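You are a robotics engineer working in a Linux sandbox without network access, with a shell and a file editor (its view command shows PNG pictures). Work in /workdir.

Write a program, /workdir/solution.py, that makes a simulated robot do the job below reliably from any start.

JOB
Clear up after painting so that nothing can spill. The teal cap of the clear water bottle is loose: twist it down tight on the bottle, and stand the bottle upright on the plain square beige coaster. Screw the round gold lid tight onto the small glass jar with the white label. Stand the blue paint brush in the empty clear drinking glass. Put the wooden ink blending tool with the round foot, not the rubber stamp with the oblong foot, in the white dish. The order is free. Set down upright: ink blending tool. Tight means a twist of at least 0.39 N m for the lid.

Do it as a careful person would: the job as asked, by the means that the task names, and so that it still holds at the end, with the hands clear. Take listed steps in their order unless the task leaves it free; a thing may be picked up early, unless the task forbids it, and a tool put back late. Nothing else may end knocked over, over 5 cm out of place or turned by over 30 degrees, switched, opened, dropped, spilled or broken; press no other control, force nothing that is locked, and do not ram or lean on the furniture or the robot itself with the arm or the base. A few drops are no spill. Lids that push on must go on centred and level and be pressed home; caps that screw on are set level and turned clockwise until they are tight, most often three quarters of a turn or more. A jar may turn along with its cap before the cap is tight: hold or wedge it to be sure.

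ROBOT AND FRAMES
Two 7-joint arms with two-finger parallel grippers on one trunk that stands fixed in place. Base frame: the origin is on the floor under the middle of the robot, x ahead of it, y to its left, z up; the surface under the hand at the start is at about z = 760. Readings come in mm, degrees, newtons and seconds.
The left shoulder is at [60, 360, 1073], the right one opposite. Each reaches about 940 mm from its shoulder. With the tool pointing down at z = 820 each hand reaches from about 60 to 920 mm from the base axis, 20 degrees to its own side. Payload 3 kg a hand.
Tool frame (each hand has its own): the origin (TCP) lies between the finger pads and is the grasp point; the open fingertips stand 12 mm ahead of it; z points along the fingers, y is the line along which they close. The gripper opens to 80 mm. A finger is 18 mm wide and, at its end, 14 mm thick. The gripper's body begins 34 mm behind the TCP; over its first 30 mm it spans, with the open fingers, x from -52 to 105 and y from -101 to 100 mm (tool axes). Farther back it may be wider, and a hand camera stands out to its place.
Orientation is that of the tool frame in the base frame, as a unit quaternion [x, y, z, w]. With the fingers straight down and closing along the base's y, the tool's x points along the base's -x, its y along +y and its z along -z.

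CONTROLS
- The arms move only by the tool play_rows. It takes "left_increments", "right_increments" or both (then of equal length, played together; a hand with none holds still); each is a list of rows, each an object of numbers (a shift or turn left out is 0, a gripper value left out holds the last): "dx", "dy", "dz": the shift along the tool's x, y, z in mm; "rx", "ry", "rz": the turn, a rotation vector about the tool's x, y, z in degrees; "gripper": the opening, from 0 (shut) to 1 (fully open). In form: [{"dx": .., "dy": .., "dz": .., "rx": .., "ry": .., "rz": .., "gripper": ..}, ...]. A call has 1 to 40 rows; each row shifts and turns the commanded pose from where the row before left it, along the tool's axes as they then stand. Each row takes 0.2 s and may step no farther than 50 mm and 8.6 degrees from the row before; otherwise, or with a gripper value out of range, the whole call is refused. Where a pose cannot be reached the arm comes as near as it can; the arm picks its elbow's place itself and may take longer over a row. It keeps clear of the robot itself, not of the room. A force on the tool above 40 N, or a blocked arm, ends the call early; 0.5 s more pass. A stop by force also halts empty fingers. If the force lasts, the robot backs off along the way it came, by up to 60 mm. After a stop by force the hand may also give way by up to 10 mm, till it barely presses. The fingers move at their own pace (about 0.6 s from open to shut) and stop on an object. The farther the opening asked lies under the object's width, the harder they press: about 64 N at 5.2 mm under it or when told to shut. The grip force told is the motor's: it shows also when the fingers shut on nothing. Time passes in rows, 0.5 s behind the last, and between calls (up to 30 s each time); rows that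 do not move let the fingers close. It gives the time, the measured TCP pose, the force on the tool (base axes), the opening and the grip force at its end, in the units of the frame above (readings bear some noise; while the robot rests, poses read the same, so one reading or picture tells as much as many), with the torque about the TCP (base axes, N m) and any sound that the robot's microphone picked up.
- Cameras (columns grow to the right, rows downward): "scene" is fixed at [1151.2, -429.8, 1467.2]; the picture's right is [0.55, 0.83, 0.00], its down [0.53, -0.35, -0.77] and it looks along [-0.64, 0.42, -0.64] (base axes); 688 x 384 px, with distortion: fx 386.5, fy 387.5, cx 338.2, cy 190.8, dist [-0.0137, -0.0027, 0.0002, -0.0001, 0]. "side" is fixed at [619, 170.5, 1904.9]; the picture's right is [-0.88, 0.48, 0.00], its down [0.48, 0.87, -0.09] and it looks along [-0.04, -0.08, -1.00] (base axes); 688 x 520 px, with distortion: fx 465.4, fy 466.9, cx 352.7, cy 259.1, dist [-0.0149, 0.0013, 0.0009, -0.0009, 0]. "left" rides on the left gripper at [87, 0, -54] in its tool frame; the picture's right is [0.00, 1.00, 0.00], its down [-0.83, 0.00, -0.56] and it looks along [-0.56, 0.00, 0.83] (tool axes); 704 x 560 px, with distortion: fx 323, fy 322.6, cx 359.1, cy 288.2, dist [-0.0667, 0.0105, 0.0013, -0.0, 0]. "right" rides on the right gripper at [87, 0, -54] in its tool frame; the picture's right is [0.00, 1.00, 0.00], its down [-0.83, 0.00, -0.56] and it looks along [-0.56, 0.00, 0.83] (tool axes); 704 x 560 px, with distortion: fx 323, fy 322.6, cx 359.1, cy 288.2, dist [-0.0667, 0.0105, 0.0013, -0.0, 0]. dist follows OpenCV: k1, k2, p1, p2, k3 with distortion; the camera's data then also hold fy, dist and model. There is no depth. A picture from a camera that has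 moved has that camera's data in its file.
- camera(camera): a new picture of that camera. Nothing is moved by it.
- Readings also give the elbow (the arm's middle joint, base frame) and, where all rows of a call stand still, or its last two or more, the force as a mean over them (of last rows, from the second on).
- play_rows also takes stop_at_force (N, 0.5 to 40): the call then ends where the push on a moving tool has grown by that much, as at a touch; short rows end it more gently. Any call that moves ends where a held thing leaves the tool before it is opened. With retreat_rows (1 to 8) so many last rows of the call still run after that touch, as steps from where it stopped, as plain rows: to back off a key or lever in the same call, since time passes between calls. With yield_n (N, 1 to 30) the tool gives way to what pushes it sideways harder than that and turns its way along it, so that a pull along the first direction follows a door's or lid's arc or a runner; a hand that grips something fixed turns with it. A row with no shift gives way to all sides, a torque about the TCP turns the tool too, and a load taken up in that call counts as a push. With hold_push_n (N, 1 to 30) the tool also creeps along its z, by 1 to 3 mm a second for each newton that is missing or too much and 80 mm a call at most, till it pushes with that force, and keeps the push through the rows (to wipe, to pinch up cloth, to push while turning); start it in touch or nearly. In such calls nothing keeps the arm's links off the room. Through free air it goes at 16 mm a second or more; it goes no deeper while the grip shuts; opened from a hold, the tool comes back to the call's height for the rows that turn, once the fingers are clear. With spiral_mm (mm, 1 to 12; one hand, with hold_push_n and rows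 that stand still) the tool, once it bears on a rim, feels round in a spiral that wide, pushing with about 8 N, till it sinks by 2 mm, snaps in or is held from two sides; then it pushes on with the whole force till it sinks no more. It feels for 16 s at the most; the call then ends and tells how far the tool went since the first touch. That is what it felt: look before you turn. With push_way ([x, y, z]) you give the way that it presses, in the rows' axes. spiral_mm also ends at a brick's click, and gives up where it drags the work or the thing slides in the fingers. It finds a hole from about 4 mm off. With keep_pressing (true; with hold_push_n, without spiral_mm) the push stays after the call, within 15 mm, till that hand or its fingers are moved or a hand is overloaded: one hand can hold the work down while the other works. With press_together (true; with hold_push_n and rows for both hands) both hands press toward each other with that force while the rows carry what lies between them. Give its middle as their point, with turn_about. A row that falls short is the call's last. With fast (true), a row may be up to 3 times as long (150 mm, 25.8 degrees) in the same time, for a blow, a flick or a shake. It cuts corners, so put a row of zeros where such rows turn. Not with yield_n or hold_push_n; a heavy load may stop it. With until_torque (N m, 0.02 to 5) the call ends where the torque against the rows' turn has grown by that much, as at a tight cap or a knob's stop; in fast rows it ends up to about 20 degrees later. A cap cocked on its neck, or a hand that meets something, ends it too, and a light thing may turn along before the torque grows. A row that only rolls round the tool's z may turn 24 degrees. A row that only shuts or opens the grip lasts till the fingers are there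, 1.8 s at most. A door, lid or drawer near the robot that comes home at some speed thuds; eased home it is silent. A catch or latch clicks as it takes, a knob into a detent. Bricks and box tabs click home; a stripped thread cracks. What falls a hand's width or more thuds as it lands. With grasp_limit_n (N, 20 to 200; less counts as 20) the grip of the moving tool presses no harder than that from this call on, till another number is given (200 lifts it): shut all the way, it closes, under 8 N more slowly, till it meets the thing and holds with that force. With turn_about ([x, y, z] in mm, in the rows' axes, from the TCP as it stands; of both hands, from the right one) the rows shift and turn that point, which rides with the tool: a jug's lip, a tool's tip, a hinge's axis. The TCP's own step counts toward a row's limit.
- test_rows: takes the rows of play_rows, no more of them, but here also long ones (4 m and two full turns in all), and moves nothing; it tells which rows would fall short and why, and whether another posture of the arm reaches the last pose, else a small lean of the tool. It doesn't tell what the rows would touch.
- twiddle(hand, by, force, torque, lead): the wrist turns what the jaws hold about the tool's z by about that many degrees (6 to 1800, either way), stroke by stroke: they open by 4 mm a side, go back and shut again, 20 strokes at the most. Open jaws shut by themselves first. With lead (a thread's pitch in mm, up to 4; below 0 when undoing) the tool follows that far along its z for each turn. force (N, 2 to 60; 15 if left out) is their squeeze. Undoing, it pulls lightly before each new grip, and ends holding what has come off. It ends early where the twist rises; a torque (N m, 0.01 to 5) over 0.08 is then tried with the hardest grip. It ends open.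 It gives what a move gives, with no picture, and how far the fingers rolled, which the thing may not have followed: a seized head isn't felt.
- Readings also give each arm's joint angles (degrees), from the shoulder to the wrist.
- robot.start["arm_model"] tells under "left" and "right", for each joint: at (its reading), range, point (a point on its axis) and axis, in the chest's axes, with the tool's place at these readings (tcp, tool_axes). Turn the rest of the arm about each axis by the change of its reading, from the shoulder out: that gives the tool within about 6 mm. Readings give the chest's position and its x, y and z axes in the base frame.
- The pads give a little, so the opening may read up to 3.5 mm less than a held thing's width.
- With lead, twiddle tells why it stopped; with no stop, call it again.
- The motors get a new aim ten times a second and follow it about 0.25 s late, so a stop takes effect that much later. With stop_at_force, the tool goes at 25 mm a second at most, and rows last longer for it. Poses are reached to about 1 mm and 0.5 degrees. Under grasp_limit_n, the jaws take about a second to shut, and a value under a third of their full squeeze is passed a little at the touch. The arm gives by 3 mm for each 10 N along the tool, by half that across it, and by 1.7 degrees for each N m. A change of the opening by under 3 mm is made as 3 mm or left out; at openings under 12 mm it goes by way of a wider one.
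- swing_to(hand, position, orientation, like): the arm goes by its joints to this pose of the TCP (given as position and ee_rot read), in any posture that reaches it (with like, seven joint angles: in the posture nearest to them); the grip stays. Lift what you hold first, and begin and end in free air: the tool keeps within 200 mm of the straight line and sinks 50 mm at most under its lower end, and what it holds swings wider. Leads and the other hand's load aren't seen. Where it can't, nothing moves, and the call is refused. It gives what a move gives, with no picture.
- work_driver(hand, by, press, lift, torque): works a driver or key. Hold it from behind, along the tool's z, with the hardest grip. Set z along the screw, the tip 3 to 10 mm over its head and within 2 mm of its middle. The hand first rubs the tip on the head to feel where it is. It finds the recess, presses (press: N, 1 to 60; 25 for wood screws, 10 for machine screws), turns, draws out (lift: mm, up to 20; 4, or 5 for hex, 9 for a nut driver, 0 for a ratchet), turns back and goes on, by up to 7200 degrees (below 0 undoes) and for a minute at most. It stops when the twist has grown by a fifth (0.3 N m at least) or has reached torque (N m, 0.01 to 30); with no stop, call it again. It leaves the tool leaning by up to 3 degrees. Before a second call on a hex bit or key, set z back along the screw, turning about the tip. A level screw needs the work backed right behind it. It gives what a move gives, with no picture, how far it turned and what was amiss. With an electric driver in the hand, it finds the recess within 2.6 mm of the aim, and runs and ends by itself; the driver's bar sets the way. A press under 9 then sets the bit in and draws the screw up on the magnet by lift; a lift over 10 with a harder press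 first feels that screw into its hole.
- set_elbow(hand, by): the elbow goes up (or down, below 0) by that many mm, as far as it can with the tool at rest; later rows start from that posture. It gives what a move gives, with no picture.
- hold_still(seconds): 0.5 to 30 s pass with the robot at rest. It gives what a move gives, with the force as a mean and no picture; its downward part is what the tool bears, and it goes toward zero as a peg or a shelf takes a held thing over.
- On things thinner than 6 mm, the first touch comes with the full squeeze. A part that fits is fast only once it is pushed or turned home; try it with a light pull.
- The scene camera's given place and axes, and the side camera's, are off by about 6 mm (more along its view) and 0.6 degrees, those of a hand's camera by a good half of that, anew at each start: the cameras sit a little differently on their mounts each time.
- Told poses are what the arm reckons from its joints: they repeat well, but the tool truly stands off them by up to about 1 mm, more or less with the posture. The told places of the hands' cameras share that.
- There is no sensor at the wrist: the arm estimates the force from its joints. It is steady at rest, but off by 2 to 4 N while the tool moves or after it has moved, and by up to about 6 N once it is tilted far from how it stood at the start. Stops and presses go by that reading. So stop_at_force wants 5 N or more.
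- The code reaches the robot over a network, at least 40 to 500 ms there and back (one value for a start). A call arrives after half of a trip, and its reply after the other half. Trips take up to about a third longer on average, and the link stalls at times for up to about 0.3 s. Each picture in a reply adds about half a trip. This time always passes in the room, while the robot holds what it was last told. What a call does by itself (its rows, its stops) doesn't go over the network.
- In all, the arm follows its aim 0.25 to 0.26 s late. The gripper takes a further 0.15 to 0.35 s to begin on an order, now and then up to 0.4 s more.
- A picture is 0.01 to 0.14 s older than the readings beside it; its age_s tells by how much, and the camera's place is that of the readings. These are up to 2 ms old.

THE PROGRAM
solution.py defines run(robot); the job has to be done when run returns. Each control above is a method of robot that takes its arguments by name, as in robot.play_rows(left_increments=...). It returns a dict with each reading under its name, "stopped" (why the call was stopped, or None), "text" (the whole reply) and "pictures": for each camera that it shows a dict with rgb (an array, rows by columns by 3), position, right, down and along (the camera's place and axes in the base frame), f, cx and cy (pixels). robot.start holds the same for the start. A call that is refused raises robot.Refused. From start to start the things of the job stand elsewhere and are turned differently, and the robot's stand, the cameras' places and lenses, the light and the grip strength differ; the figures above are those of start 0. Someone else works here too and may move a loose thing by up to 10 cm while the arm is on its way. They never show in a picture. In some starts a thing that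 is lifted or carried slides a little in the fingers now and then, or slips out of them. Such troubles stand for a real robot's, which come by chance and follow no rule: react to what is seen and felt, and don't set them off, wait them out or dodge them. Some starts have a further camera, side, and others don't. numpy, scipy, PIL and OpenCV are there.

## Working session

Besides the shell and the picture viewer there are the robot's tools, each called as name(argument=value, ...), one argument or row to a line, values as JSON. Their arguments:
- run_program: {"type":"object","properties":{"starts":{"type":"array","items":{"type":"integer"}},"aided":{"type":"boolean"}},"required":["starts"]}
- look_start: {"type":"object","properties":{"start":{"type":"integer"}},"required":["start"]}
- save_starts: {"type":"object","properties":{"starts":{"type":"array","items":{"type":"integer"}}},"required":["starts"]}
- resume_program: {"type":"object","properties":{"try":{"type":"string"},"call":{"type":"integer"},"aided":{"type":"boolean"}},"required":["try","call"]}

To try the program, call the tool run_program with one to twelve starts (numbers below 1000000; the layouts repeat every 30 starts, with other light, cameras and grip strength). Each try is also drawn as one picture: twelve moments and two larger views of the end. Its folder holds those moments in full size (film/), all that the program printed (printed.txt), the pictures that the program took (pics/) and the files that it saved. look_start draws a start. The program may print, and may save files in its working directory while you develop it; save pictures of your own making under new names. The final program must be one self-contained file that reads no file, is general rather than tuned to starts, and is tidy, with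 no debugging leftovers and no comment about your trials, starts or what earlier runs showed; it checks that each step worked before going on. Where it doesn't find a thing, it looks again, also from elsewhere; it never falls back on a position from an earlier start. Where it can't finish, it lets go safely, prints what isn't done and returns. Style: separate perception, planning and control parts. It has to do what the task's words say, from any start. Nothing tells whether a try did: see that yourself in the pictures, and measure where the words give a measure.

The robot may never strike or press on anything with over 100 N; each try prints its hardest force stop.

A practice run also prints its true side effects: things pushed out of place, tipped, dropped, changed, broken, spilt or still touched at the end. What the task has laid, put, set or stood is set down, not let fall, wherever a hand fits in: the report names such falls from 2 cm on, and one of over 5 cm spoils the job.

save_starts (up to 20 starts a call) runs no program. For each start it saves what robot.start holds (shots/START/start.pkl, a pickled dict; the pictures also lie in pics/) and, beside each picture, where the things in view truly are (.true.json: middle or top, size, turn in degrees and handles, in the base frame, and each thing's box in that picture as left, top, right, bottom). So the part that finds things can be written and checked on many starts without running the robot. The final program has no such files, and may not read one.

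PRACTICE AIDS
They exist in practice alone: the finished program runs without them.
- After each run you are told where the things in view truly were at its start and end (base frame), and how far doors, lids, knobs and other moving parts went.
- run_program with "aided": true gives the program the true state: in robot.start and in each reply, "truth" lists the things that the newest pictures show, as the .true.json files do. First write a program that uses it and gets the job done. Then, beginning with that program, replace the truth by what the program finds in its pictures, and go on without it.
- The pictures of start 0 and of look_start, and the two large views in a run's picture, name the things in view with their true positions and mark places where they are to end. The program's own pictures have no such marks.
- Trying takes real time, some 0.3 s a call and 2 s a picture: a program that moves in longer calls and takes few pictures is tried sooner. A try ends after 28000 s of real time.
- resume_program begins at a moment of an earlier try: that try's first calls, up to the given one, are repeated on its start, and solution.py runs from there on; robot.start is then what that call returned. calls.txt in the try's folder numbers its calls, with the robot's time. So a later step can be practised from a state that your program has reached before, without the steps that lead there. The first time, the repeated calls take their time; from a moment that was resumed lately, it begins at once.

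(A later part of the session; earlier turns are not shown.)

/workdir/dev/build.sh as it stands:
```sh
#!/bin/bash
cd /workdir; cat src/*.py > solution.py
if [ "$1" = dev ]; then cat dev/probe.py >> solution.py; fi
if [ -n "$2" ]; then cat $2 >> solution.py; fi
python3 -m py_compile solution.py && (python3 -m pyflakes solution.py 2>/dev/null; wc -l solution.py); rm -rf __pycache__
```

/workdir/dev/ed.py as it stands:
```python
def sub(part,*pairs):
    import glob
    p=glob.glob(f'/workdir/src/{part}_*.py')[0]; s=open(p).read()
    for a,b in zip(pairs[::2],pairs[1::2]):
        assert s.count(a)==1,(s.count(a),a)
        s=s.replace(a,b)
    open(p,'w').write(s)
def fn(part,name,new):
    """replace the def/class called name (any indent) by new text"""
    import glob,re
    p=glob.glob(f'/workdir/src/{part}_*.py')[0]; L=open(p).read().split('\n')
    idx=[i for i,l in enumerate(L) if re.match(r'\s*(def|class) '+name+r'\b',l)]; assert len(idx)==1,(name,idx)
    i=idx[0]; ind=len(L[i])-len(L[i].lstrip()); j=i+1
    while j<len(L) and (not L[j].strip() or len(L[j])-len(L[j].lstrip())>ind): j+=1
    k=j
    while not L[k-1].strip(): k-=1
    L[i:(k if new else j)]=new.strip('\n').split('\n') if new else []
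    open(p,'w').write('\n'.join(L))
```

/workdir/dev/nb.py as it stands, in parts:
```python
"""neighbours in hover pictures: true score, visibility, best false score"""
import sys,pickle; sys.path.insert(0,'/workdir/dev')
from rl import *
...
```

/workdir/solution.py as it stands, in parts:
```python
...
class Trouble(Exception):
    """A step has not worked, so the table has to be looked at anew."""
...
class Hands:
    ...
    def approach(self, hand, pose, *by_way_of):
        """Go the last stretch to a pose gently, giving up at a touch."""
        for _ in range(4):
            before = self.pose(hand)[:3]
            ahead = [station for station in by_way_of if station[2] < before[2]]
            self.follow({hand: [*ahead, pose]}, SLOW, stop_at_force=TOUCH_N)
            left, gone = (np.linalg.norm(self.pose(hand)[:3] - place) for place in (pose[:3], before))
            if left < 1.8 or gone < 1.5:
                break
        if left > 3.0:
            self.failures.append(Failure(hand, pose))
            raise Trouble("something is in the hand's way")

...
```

run_program(
  starts=[1048,1045,1067,1092,1000,1087,1090,272,251,252],
)

```text
start 1048: the program ran to its end; ended at 526 s after 224 calls; force stops 0; side effects: none; picture: runs/040_start1048/film.png
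truly, at the start (base frame, mm): water bottle middle [576.0, -98.0, 844.0], turned -67.0 degrees; chipboard blank middle [587.0, 94.0, 762.0], turned 173.0 degrees; clip jar middle [677.0, -64.0, 804.0], turned 109.0 degrees; paint brush middle [773.0, -312.0, 764.0], turned -68.0 degrees; water jar top [731.0, 78.0, 769.0], turned 157.0 degrees; ink blending tool middle [534.0, -20.0, 795.0], turned -132.0 degrees; sponge dish middle [668.0, 375.0, 776.0], turned 20.0 degrees; lid middle [576.0, -98.0, 926.0], turned -67.0 degrees; lid middle [620.0, -220.0, 767.0], turned -90.0 degrees; brush water glass middle [731.0, 78.0, 810.0], turned 157.0 degrees
truly, at the end (base frame, mm): water bottle middle [589.0, 94.0, 848.0], turned -76.0 degrees; chipboard blank middle [587.0, 94.0, 762.0], turned 173.0 degrees; clip jar middle [681.0, -62.0, 804.0], turned 100.0 degrees; paint brush middle [725.0, 102.0, 856.0], turned -77.0 degrees; water jar top [731.0, 78.0, 769.0], turned 157.0 degrees; ink blending tool middle [666.0, 375.0, 799.0], turned -132.0 degrees; sponge dish middle [668.0, 375.0, 776.0], turned 20.0 degrees; lid middle [589.0, 94.0, 927.0], turned 14.0 degrees; lid middle [681.0, -62.0, 844.0], turned 102.0 degrees; brush water glass middle [731.0, 78.0, 810.0], turned 157.0 degrees; sponge middle [795.0, 395.0, 776.0]; rubber stamp middle [840.0, 10.0, 792.0], turned -90.0 degrees; label print button middle [912.0, 490.0, 822.0], slid to -0.0 (shut 0.0, open 2.0); ink pad lid middle [840.0, 110.0, 776.0], turned -90.0 degrees; ink pad middle [840.0, 110.0, 768.0], turned -90.0 degrees
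truly, parts that move: label print button slides from 0 (shut) to 2 (open) mm: -0 at the start, -0 to -0 on the way, -0 at the end; spray bottle trigger turns from 0 (shut) to 20 (open) degrees: -0 at the start, -0 to -0 on the way, -0 at the end; hutch drawer slides from 0 (shut) to 164 (open) mm: 0 at the start, 0 to 0 on the way, 0 at the end; stapler arm turns from 0 (shut) to 9 (open) degrees: -0 at the start, -0 to -0 on the way, -0 at the end
The cap of the bottle took a twist of 1.38 N m.
The cap of the closed jar took a twist of 1.18 N m.
The job is done.

start 1045: the program ran to its end; ended at 535 s after 235 calls; force stops 0; side effects: none; picture: runs/040_start1045/film.png
truly, at the start (base frame, mm): water bottle middle [688.0, -167.0, 844.0], turned -151.0 degrees; chipboard blank middle [485.0, 52.0, 762.0], turned -179.0 degrees; clip jar middle [571.0, -60.0, 804.0], turned 66.0 degrees; paint brush middle [643.0, -398.0, 764.0], turned 60.0 degrees; water jar top [639.0, 253.0, 769.0], turned -148.0 degrees; ink blending tool middle [649.0, 31.0, 795.0], turned -113.0 degrees; sponge dish middle [464.0, 283.0, 776.0], turned 103.0 degrees; lid middle [688.0, -167.0, 926.0], turned -151.0 degrees; lid middle [520.0, -220.0, 767.0], turned -90.0 degrees; brush water glass middle [639.0, 253.0, 810.0], turned -148.0 degrees; ink pad lid middle [740.0, 110.0, 776.0], turned -90.0 degrees; ink pad lid middle [740.0, 220.0, 776.0], turned -90.0 degrees; ink pad middle [740.0, 110.0, 768.0], turned -90.0 degrees; ink pad middle [740.0, 220.0, 768.0], turned -90.0 degrees; rubber stamp middle [740.0, 10.0, 792.0], turned -90.0 degrees
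truly, at the end (base frame, mm): water bottle middle [485.0, 53.0, 848.0], turned -154.0 degrees; chipboard blank middle [485.0, 52.0, 762.0], turned -179.0 degrees; clip jar middle [571.0, -59.0, 804.0], turned 62.0 degrees; paint brush middle [664.0, 255.0, 857.0], turned -178.0 degrees; water jar top [639.0, 253.0, 769.0], turned -148.0 degrees; ink blending tool middle [463.0, 283.0, 799.0], turned -115.0 degrees; sponge dish middle [464.0, 283.0, 776.0], turned 103.0 degrees; lid middle [485.0, 53.0, 927.0], turned -64.0 degrees; lid middle [571.0, -59.0, 844.0], turned 112.0 degrees; label print button middle [812.0, 490.0, 822.0], slid to -0.0 (shut 0.0, open 2.0); sponge middle [695.0, 395.0, 776.0]; rubber stamp middle [740.0, 10.0, 792.0], turned -90.0 degrees; spray bottle trigger middle [975.0, 527.0, 985.0], turned to -0.0 degrees (shut 0.0, open 20.0); brush water glass middle [639.0, 253.0, 810.0], turned -148.0 degrees; ink pad lid middle [740.0, 110.0, 776.0], turned -90.0 degrees; label printer middle [818.0, 490.0, 790.0], turned -90.0 degrees
truly, parts that move: label print button slides from 0 (shut) to 2 (open) mm: -0 at the start, -0 to -0 on the way, -0 at the end; spray bottle trigger turns from 0 (shut) to 20 (open) degrees: -0 at the start, -0 to -0 on the way, -0 at the end; top desk drawer slides from 0 (shut) to 400 (open) mm: 0 at the start, 0 to 0 on the way, 0 at the end; stapler arm turns from 0 (shut) to 9 (open) degrees: -0 at the start, -0 to -0 on the way, -0 at the end; hutch drawer slides from 0 (shut) to 164 (open) mm: 0 at the start, 0 to 0 on the way, 0 at the end
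The cap of the bottle took a twist of 1.03 N m.
The cap of the closed jar took a twist of 1.20 N m.
The job is done.

start 1067: the program ran to its end; ended at 523 s after 225 calls; force stops 0; side effects: none; picture: runs/040_start1067/film.png
truly, at the start (base frame, mm): water bottle middle [666.0, 12.0, 844.0], turned -124.0 degrees; chipboard blank middle [604.0, 125.0, 762.0], turned 10.0 degrees; clip jar middle [666.0, -354.0, 804.0], turned 48.0 degrees; paint brush middle [603.0, -115.0, 764.0], turned 5.0 degrees; water jar top [493.0, 238.0, 769.0], turned 166.0 degrees; ink blending tool middle [557.0, -12.0, 795.0], turned -180.0 degrees; sponge dish middle [527.0, 392.0, 776.0], turned -108.0 degrees; brush water glass middle [493.0, 238.0, 810.0], turned 166.0 degrees; lid middle [666.0, 12.0, 926.0], turned -124.0 degrees; lid middle [570.0, -220.0, 767.0], turned -90.0 degrees; ink pad lid middle [790.0, 220.0, 776.0], turned -90.0 degrees; sponge middle [745.0, 395.0, 776.0]; ink pad middle [790.0, 220.0, 768.0], turned -90.0 degrees; ink pad lid middle [790.0, 110.0, 776.0], turned -90.0 degrees; ink pad middle [790.0, 110.0, 768.0], turned -90.0 degrees; rubber stamp middle [790.0, 10.0, 792.0], turned -90.0 degrees
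truly, at the end (base frame, mm): water bottle middle [604.0, 126.0, 848.0], turned -135.0 degrees; chipboard blank middle [604.0, 125.0, 762.0], turned 10.0 degrees; clip jar middle [666.0, -354.0, 804.0], turned 31.0 degrees; paint brush middle [474.0, 222.0, 856.0], turned 39.0 degrees; water jar top [493.0, 238.0, 769.0], turned 166.0 degrees; ink blending tool middle [526.0, 392.0, 799.0], turned -180.0 degrees; sponge dish middle [527.0, 392.0, 776.0], turned -108.0 degrees; lid middle [604.0, 126.0, 927.0], turned -45.0 degrees; sponge middle [745.0, 395.0, 776.0]; label print button middle [862.0, 490.0, 822.0], slid to -0.0 (shut 0.0, open 2.0); rubber stamp middle [790.0, 10.0, 792.0], turned -90.0 degrees; ink pad lid middle [790.0, 110.0, 776.0], turned -90.0 degrees; brush water glass middle [493.0, 238.0, 810.0], turned 166.0 degrees; ink pad middle [790.0, 110.0, 768.0], turned -90.0 degrees; lid middle [666.0, -354.0, 844.0], turned 64.0 degrees; label printer middle [868.0, 490.0, 790.0], turned -90.0 degrees
truly, parts that move: label print button slides from 0 (shut) to 2 (open) mm: -0 at the start, -0 to -0 on the way, -0 at the end; top desk drawer slides from 0 (shut) to 400 (open) mm: 0 at the start, 0 to 0 on the way, 0 at the end; hutch drawer slides from 0 (shut) to 164 (open) mm: 0 at the start, 0 to 0 on the way, 0 at the end
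The cap of the bottle took a twist of 1.21 N m.
The cap of the closed jar took a twist of 1.09 N m.
The job is done.

start 1092: the program ran to its end; ended at 573 s after 262 calls; force stops 0; side effects: none; picture: runs/040_start1092/film.png
truly, at the start (base frame, mm): water bottle middle [783.0, -87.0, 844.0], turned -179.0 degrees; chipboard blank middle [613.0, 47.0, 762.0], turned -167.0 degrees; clip jar middle [643.0, -295.0, 804.0], turned 8.0 degrees; paint brush middle [772.0, -326.0, 764.0], turned 90.0 degrees; water jar top [728.0, 115.0, 769.0], turned -62.0 degrees; ink blending tool middle [784.0, 7.0, 795.0], turned 30.0 degrees; sponge dish middle [638.0, 255.0, 776.0], turned -116.0 degrees; lid middle [783.0, -87.0, 926.0], turned -179.0 degrees; brush water glass middle [728.0, 115.0, 810.0], turned -62.0 degrees; lid middle [620.0, -220.0, 767.0], turned -90.0 degrees; ink pad lid middle [840.0, 110.0, 776.0], turned -90.0 degrees; ink pad middle [840.0, 110.0, 768.0], turned -90.0 degrees; rubber stamp middle [840.0, 10.0, 792.0], turned -90.0 degrees; ink pad lid middle [840.0, 220.0, 776.0], turned -90.0 degrees; ink pad middle [840.0, 220.0, 768.0], turned -90.0 degrees
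truly, at the end (base frame, mm): water bottle middle [614.0, 47.0, 848.0], turned 177.0 degrees; chipboard blank middle [613.0, 47.0, 762.0], turned -167.0 degrees; clip jar middle [646.0, -294.0, 804.0], turned -5.0 degrees; paint brush middle [753.0, 111.0, 856.0], turned 170.0 degrees; water jar top [728.0, 115.0, 769.0], turned -62.0 degrees; ink blending tool middle [638.0, 254.0, 799.0], turned 30.0 degrees; sponge dish middle [638.0, 255.0, 776.0], turned -116.0 degrees; lid middle [614.0, 47.0, 927.0], turned -93.0 degrees; brush water glass middle [728.0, 115.0, 810.0], turned -62.0 degrees; lid middle [646.0, -294.0, 844.0], turned 16.0 degrees; sponge middle [795.0, 395.0, 776.0]; rubber stamp middle [840.0, 10.0, 792.0], turned -90.0 degrees; label print button middle [912.0, 490.0, 822.0], slid to -0.0 (shut 0.0, open 2.0); ink pad lid middle [840.0, 110.0, 776.0], turned -90.0 degrees; ink pad middle [840.0, 110.0, 768.0], turned -90.0 degrees
truly, parts that move: label print button slides from 0 (shut) to 2 (open) mm: -0 at the start, -0 to -0 on the way, -0 at the end; hutch drawer slides from 0 (shut) to 164 (open) mm: 0 at the start, 0 to 0 on the way, 0 at the end
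The cap of the bottle took a twist of 1.26 N m.
Looking again, because something is in the hand's way.
The cap of the closed jar took a twist of 1.19 N m.
The job is done.

start 1000: the program ran to its end; ended at 508 s after 222 calls; force stops 0; side effects: none; picture: runs/040_start1000/film.png
truly, at the start (base frame, mm): water bottle middle [611.0, 36.0, 844.0], turned -141.0 degrees; chipboard blank middle [498.0, 118.0, 762.0], turned 94.0 degrees; clip jar middle [477.0, -56.0, 804.0], turned 7.0 degrees; paint brush middle [664.0, -266.0, 764.0], turned -29.0 degrees; water jar top [576.0, 276.0, 769.0], turned -151.0 degrees; ink blending tool middle [710.0, -28.0, 795.0], turned -46.0 degrees; sponge dish middle [597.0, 522.0, 776.0], turned 178.0 degrees; lid middle [611.0, 36.0, 926.0], turned -141.0 degrees; lid middle [570.0, -170.0, 767.0], turned -90.0 degrees; brush water glass middle [576.0, 276.0, 810.0], turned -151.0 degrees; ink pad lid middle [790.0, 270.0, 776.0], turned -90.0 degrees; ink pad middle [790.0, 270.0, 768.0], turned -90.0 degrees; ink pad lid middle [790.0, 160.0, 776.0], turned -90.0 degrees; ink pad middle [790.0, 160.0, 768.0], turned -90.0 degrees; sponge middle [745.0, 445.0, 776.0]; rubber stamp middle [790.0, 60.0, 792.0], turned -90.0 degrees
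truly, at the end (base frame, mm): water bottle middle [498.0, 117.0, 848.0], turned -156.0 degrees; chipboard blank middle [498.0, 118.0, 762.0], turned 94.0 degrees; clip jar middle [478.0, -53.0, 804.0], turned -6.0 degrees; paint brush middle [601.0, 277.0, 857.0], turned -174.0 degrees; water jar top [576.0, 276.0, 769.0], turned -151.0 degrees; ink blending tool middle [596.0, 521.0, 799.0], turned -46.0 degrees; sponge dish middle [597.0, 522.0, 776.0], turned 178.0 degrees; lid middle [498.0, 117.0, 927.0], turned -66.0 degrees; lid middle [478.0, -53.0, 844.0], turned 37.0 degrees; sponge middle [745.0, 445.0, 776.0]; brush water glass middle [576.0, 276.0, 810.0], turned -151.0 degrees; label print button middle [862.0, 540.0, 822.0], slid to -0.0 (shut 0.0, open 2.0); rubber stamp middle [790.0, 60.0, 792.0], turned -90.0 degrees; ink pad lid middle [790.0, 270.0, 776.0], turned -90.0 degrees; ink pad lid middle [790.0, 160.0, 776.0], turned -90.0 degrees; label printer middle [868.0, 540.0, 790.0], turned -90.0 degrees
truly, parts that move: label print button slides from 0 (shut) to 2 (open) mm: -0 at the start, -0 to -0 on the way, -0 at the end; stapler arm turns from 0 (shut) to 9 (open) degrees: -0 at the start, -0 to -0 on the way, -0 at the end; spray bottle trigger turns from 0 (shut) to 20 (open) degrees: -0 at the start, -0 to -0 on the way, -0 at the end
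The cap of the bottle took a twist of 1.10 N m.
The cap of the closed jar took a twist of 1.24 N m.
The job is done.

start 1087: the program ran to its end; ended at 501 s after 204 calls; force stops 0; side effects: none; picture: runs/040_start1087/film.png
truly, at the start (base frame, mm): water bottle middle [530.0, 82.0, 844.0], turned -173.0 degrees; chipboard blank middle [483.0, 318.0, 762.0], turned -57.0 degrees; clip jar middle [583.0, -26.0, 804.0], turned -151.0 degrees; paint brush middle [555.0, -300.0, 764.0], turned -55.0 degrees; water jar top [653.0, 225.0, 769.0], turned -102.0 degrees; ink blending tool middle [423.0, 13.0, 795.0], turned -12.0 degrees; sponge dish middle [506.0, 489.0, 776.0], turned -40.0 degrees; lid middle [530.0, 82.0, 926.0], turned -173.0 degrees; lid middle [520.0, -170.0, 767.0], turned -90.0 degrees; chipboard divider middle [815.0, -194.0, 761.0], turned -90.0 degrees; chipboard divider middle [815.0, -304.0, 761.0], turned -92.0 degrees; brush water glass middle [653.0, 225.0, 810.0], turned -102.0 degrees; washi tape roll middle [750.0, -420.0, 767.0], turned -90.0 degrees; tape dispenser middle [1040.0, -200.0, 1048.0], turned -10.0 degrees; chipboard divider middle [815.0, -84.0, 761.0], turned -88.0 degrees; phone stand middle [1030.0, -380.0, 1067.0], turned -90.0 degrees
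truly, at the end (base frame, mm): water bottle middle [485.0, 317.0, 848.0], turned 178.0 degrees; chipboard blank middle [483.0, 318.0, 762.0], turned -57.0 degrees; clip jar middle [586.0, -23.0, 804.0], turned -161.0 degrees; paint brush middle [650.0, 200.0, 857.0], turned 91.0 degrees; ink blending tool middle [505.0, 488.0, 799.0], turned -10.0 degrees; sponge dish middle [506.0, 489.0, 776.0], turned -40.0 degrees; lid middle [586.0, -23.0, 844.0], turned 73.0 degrees; lid middle [485.0, 317.0, 927.0], turned -92.0 degrees; sponge middle [695.0, 445.0, 776.0]; label print button middle [812.0, 540.0, 822.0], slid to -0.0 (shut 0.0, open 2.0); rubber stamp middle [740.0, 60.0, 792.0], turned -90.0 degrees; brush water glass middle [653.0, 225.0, 810.0], turned -102.0 degrees; label printer middle [818.0, 540.0, 790.0], turned -90.0 degrees; chipboard divider middle [815.0, -84.0, 761.0], turned -88.0 degrees; ink pad lid middle [740.0, 270.0, 776.0], turned -90.0 degrees; ink pad lid middle [740.0, 160.0, 776.0], turned -90.0 degrees
truly, parts that move: label print button slides from 0 (shut) to 2 (open) mm: -0 at the start, -0 to -0 on the way, -0 at the end; top desk drawer slides from 0 (shut) to 400 (open) mm: 0 at the start, 0 to 0 on the way, 0 at the end
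The cap of the bottle took a twist of 1.20 N m.
The cap of the closed jar took a twist of 1.14 N m.
The job is done.

start 1090: the program ran to its end; ended at 590 s after 252 calls; force stops 0; side effects: none; picture: runs/040_start1090/film.png
truly, at the start (base frame, mm): water bottle middle [611.0, 36.0, 844.0], turned -141.0 degrees; chipboard blank middle [498.0, 118.0, 762.0], turned 94.0 degrees; clip jar middle [477.0, -56.0, 804.0], turned 7.0 degrees; paint brush middle [664.0, -266.0, 764.0], turned -30.0 degrees; water jar top [576.0, 276.0, 769.0], turned -151.0 degrees; ink blending tool middle [710.0, -28.0, 795.0], turned -46.0 degrees; sponge dish middle [597.0, 522.0, 776.0], turned 178.0 degrees; lid middle [611.0, 36.0, 926.0], turned -141.0 degrees; lid middle [570.0, -170.0, 767.0], turned -90.0 degrees; brush water glass middle [576.0, 276.0, 810.0], turned -151.0 degrees
truly, at the end (base frame, mm): water bottle middle [497.0, 116.0, 848.0], turned -156.0 degrees; chipboard blank middle [498.0, 118.0, 762.0], turned 94.0 degrees; clip jar middle [481.0, -54.0, 804.0], turned 4.0 degrees; paint brush middle [601.0, 278.0, 856.0], turned -172.0 degrees; water jar top [576.0, 276.0, 769.0], turned -151.0 degrees; ink blending tool middle [597.0, 521.0, 799.0], turned -47.0 degrees; sponge dish middle [597.0, 522.0, 776.0], turned 178.0 degrees; lid middle [497.0, 116.0, 927.0], turned -66.0 degrees; lid middle [481.0, -54.0, 844.0], turned 47.0 degrees; sponge middle [745.0, 445.0, 776.0]; brush water glass middle [576.0, 276.0, 810.0], turned -151.0 degrees; label print button middle [862.0, 540.0, 822.0], slid to -0.0 (shut 0.0, open 2.0); rubber stamp middle [790.0, 60.0, 792.0], turned -90.0 degrees; ink pad lid middle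 [790.0, 270.0, 776.0], turned -90.0 degrees; label printer middle [868.0, 540.0, 790.0], turned -90.0 degrees; ink pad lid middle [790.0, 160.0, 776.0], turned -90.0 degrees
truly, parts that move: label print button slides from 0 (shut) to 2 (open) mm: -0 at the start, -0 to -0 on the way, -0 at the end; stapler arm turns from 0 (shut) to 9 (open) degrees: -0 at the start, -0 to -0 on the way, -0 at the end
The cap of the bottle took a twist of 1.11 N m.
The cap of the closed jar took a twist of 0.97 N m.
The job is done.

start 272: the program ran to its end; ended at 573 s after 223 calls; force stops 0; side effects: none; picture: runs/040_start272/film.png
truly, at the start (base frame, mm): water bottle middle [676.0, -165.0, 844.0], turned 106.0 degrees; chipboard blank middle [494.0, 129.0, 762.0], turned 119.0 degrees; clip jar middle [547.0, -2.0, 804.0], turned -123.0 degrees; paint brush middle [651.0, -356.0, 764.0], turned -47.0 degrees; water jar top [602.0, 123.0, 769.0], turned -74.0 degrees; ink blending tool middle [513.0, -213.0, 795.0], turned 2.0 degrees; sponge dish middle [552.0, 339.0, 776.0], turned 65.0 degrees; lid middle [676.0, -165.0, 926.0], turned 106.0 degrees; brush water glass middle [602.0, 123.0, 810.0], turned -74.0 degrees; lid middle [570.0, -220.0, 767.0], turned -90.0 degrees
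truly, at the end (base frame, mm): water bottle middle [493.0, 128.0, 848.0], turned 101.0 degrees; chipboard blank middle [494.0, 129.0, 762.0], turned 119.0 degrees; clip jar middle [548.0, 0.0, 804.0], turned -124.0 degrees; paint brush middle [597.0, 147.0, 857.0], turned -76.0 degrees; water jar top [602.0, 123.0, 769.0], turned -74.0 degrees; ink blending tool middle [550.0, 340.0, 799.0], turned 2.0 degrees; sponge dish middle [552.0, 339.0, 776.0], turned 65.0 degrees; lid middle [493.0, 128.0, 927.0], turned -169.0 degrees; lid middle [548.0, 0.0, 844.0], turned 141.0 degrees; brush water glass middle [602.0, 123.0, 810.0], turned -74.0 degrees; sponge middle [745.0, 395.0, 776.0]; label print button middle [862.0, 490.0, 822.0], slid to -0.0 (shut 0.0, open 2.0); rubber stamp middle [790.0, 10.0, 792.0], turned -90.0 degrees; ink pad lid middle [790.0, 110.0, 776.0], turned -90.0 degrees; ink pad middle [790.0, 110.0, 768.0], turned -90.0 degrees; spray bottle trigger middle [1025.0, 527.0, 985.0], turned to -0.0 degrees (shut 0.0, open 20.0)
truly, parts that move: label print button slides from 0 (shut) to 2 (open) mm: -0 at the start, -0 to -0 on the way, -0 at the end; spray bottle trigger turns from 0 (shut) to 20 (open) degrees: -0 at the start, -0 to -0 on the way, -0 at the end; top desk drawer slides from 0 (shut) to 400 (open) mm: 0 at the start, 0 to 0 on the way, 0 at the end; stapler arm turns from 0 (shut) to 9 (open) degrees: -0 at the start, -0 to -0 on the way, -0 at the end
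The cap of the bottle took a twist of 1.14 N m.
The cap of the closed jar took a twist of 1.33 N m.
The job is done.

start 251: the program ran to its end; ended at 543 s after 223 calls; force stops 0; side effects: none; picture: runs/040_start251/film.png
truly, at the start (base frame, mm): water bottle middle [616.0, 163.0, 844.0], turned 40.0 degrees; chipboard blank middle [558.0, 272.0, 762.0], turned -163.0 degrees; clip jar middle [556.0, -64.0, 804.0], turned -79.0 degrees; paint brush middle [699.0, -89.0, 764.0], turned 118.0 degrees; water jar top [695.0, 279.0, 769.0], turned -64.0 degrees; ink blending tool middle [701.0, 127.0, 795.0], turned 37.0 degrees; sponge dish middle [542.0, 440.0, 776.0], turned -55.0 degrees; lid middle [616.0, 163.0, 926.0], turned 40.0 degrees; brush water glass middle [695.0, 279.0, 810.0], turned -64.0 degrees; lid middle [570.0, -170.0, 767.0], turned -90.0 degrees; sponge middle [745.0, 445.0, 776.0]; ink pad lid middle [790.0, 270.0, 776.0], turned -90.0 degrees; ink pad middle [790.0, 270.0, 768.0], turned -90.0 degrees
truly, at the end (base frame, mm): water bottle middle [559.0, 271.0, 848.0], turned 34.0 degrees; chipboard blank middle [558.0, 272.0, 762.0], turned -163.0 degrees; clip jar middle [556.0, -62.0, 804.0], turned -81.0 degrees; paint brush middle [692.0, 254.0, 856.0], turned 84.0 degrees; water jar top [695.0, 279.0, 769.0], turned -64.0 degrees; ink blending tool middle [541.0, 441.0, 799.0], turned 37.0 degrees; sponge dish middle [542.0, 440.0, 776.0], turned -55.0 degrees; lid middle [559.0, 271.0, 927.0], turned 124.0 degrees; lid middle [556.0, -62.0, 844.0], turned 149.0 degrees; sponge middle [745.0, 445.0, 776.0]; brush water glass middle [695.0, 279.0, 810.0], turned -64.0 degrees; label print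 button middle [862.0, 540.0, 822.0], slid to -0.0 (shut 0.0, open 2.0); rubber stamp middle [790.0, 60.0, 792.0], turned -90.0 degrees; ink pad lid middle [790.0, 270.0, 776.0], turned -90.0 degrees; ink pad lid middle [790.0, 160.0, 776.0], turned -90.0 degrees; label printer middle [868.0, 540.0, 790.0], turned -90.0 degrees
truly, parts that move: label print button slides from 0 (shut) to 2 (open) mm: -0 at the start, -0 to -0 on the way, -0 at the end; stapler arm turns from 0 (shut) to 9 (open) degrees: -0 at the start, -0 to -0 on the way, -0 at the end
The cap of the bottle took a twist of 1.64 N m.
The cap of the closed jar took a twist of 1.42 N m.
The job is done.

start 252: the program ran to its end; ended at 598 s after 256 calls; force stops 0; side effects: none; picture: runs/040_start252/film.png
truly, at the start (base frame, mm): water bottle middle [783.0, -87.0, 844.0], turned -179.0 degrees; chipboard blank middle [613.0, 47.0, 762.0], turned -167.0 degrees; clip jar middle [643.0, -295.0, 804.0], turned 8.0 degrees; paint brush middle [772.0, -326.0, 764.0], turned 90.0 degrees; water jar top [728.0, 115.0, 769.0], turned -62.0 degrees; ink blending tool middle [784.0, 7.0, 795.0], turned 30.0 degrees; sponge dish middle [638.0, 255.0, 776.0], turned -116.0 degrees; lid middle [620.0, -220.0, 767.0], turned -90.0 degrees; brush water glass middle [728.0, 115.0, 810.0], turned -62.0 degrees; lid middle [783.0, -87.0, 926.0], turned -179.0 degrees; ink pad lid middle [840.0, 220.0, 776.0], turned -90.0 degrees; ink pad lid middle [840.0, 110.0, 776.0], turned -90.0 degrees; ink pad middle [840.0, 220.0, 768.0], turned -90.0 degrees
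truly, at the end (base frame, mm): water bottle middle [610.0, 46.0, 848.0], turned -180.0 degrees; chipboard blank middle [613.0, 47.0, 762.0], turned -167.0 degrees; clip jar middle [643.0, -293.0, 804.0], turned 3.0 degrees; paint brush middle [752.0, 108.0, 856.0], turned 166.0 degrees; water jar top [728.0, 115.0, 769.0], turned -62.0 degrees; ink blending tool middle [636.0, 254.0, 799.0], turned 30.0 degrees; sponge dish middle [638.0, 255.0, 776.0], turned -116.0 degrees; lid middle [610.0, 46.0, 927.0], turned -90.0 degrees; brush water glass middle [728.0, 115.0, 810.0], turned -62.0 degrees; lid middle [643.0, -293.0, 844.0], turned 15.0 degrees; sponge middle [795.0, 395.0, 776.0]; rubber stamp middle [840.0, 10.0, 792.0], turned -90.0 degrees; label print button middle [912.0, 490.0, 822.0], slid to -0.0 (shut 0.0, open 2.0); ink pad lid middle [840.0, 110.0, 776.0], turned -90.0 degrees; ink pad middle [840.0, 110.0, 768.0], turned -90.0 degrees
truly, parts that move: label print button slides from 0 (shut) to 2 (open) mm: -0 at the start, -0 to -0 on the way, -0 at the end; hutch drawer slides from 0 (shut) to 164 (open) mm: 0 at the start, 0 to 0 on the way, 0 at the end
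The cap of the bottle took a twist of 1.40 N m.
Looking again, because something is in the hand's way.
The cap of the closed jar took a twist of 1.07 N m.
The job is done.
```

```bash
cd /workdir; python3 - <<'E'
import sys; sys.path.insert(0,'/workdir/dev')
from ed import *
sub('d','''raise Trouble("something is in the hand's way")''','''raise Trouble("the hand has stopped short of its place")''')
E
dev/build.sh; awk 'length>120' solution.py; cp solution.py dev/solution_v041.py; grep -n -i "open(\|truth\|pickle\|start [0-9]\|debug" solution.py
```

```text
1735 solution.py
```

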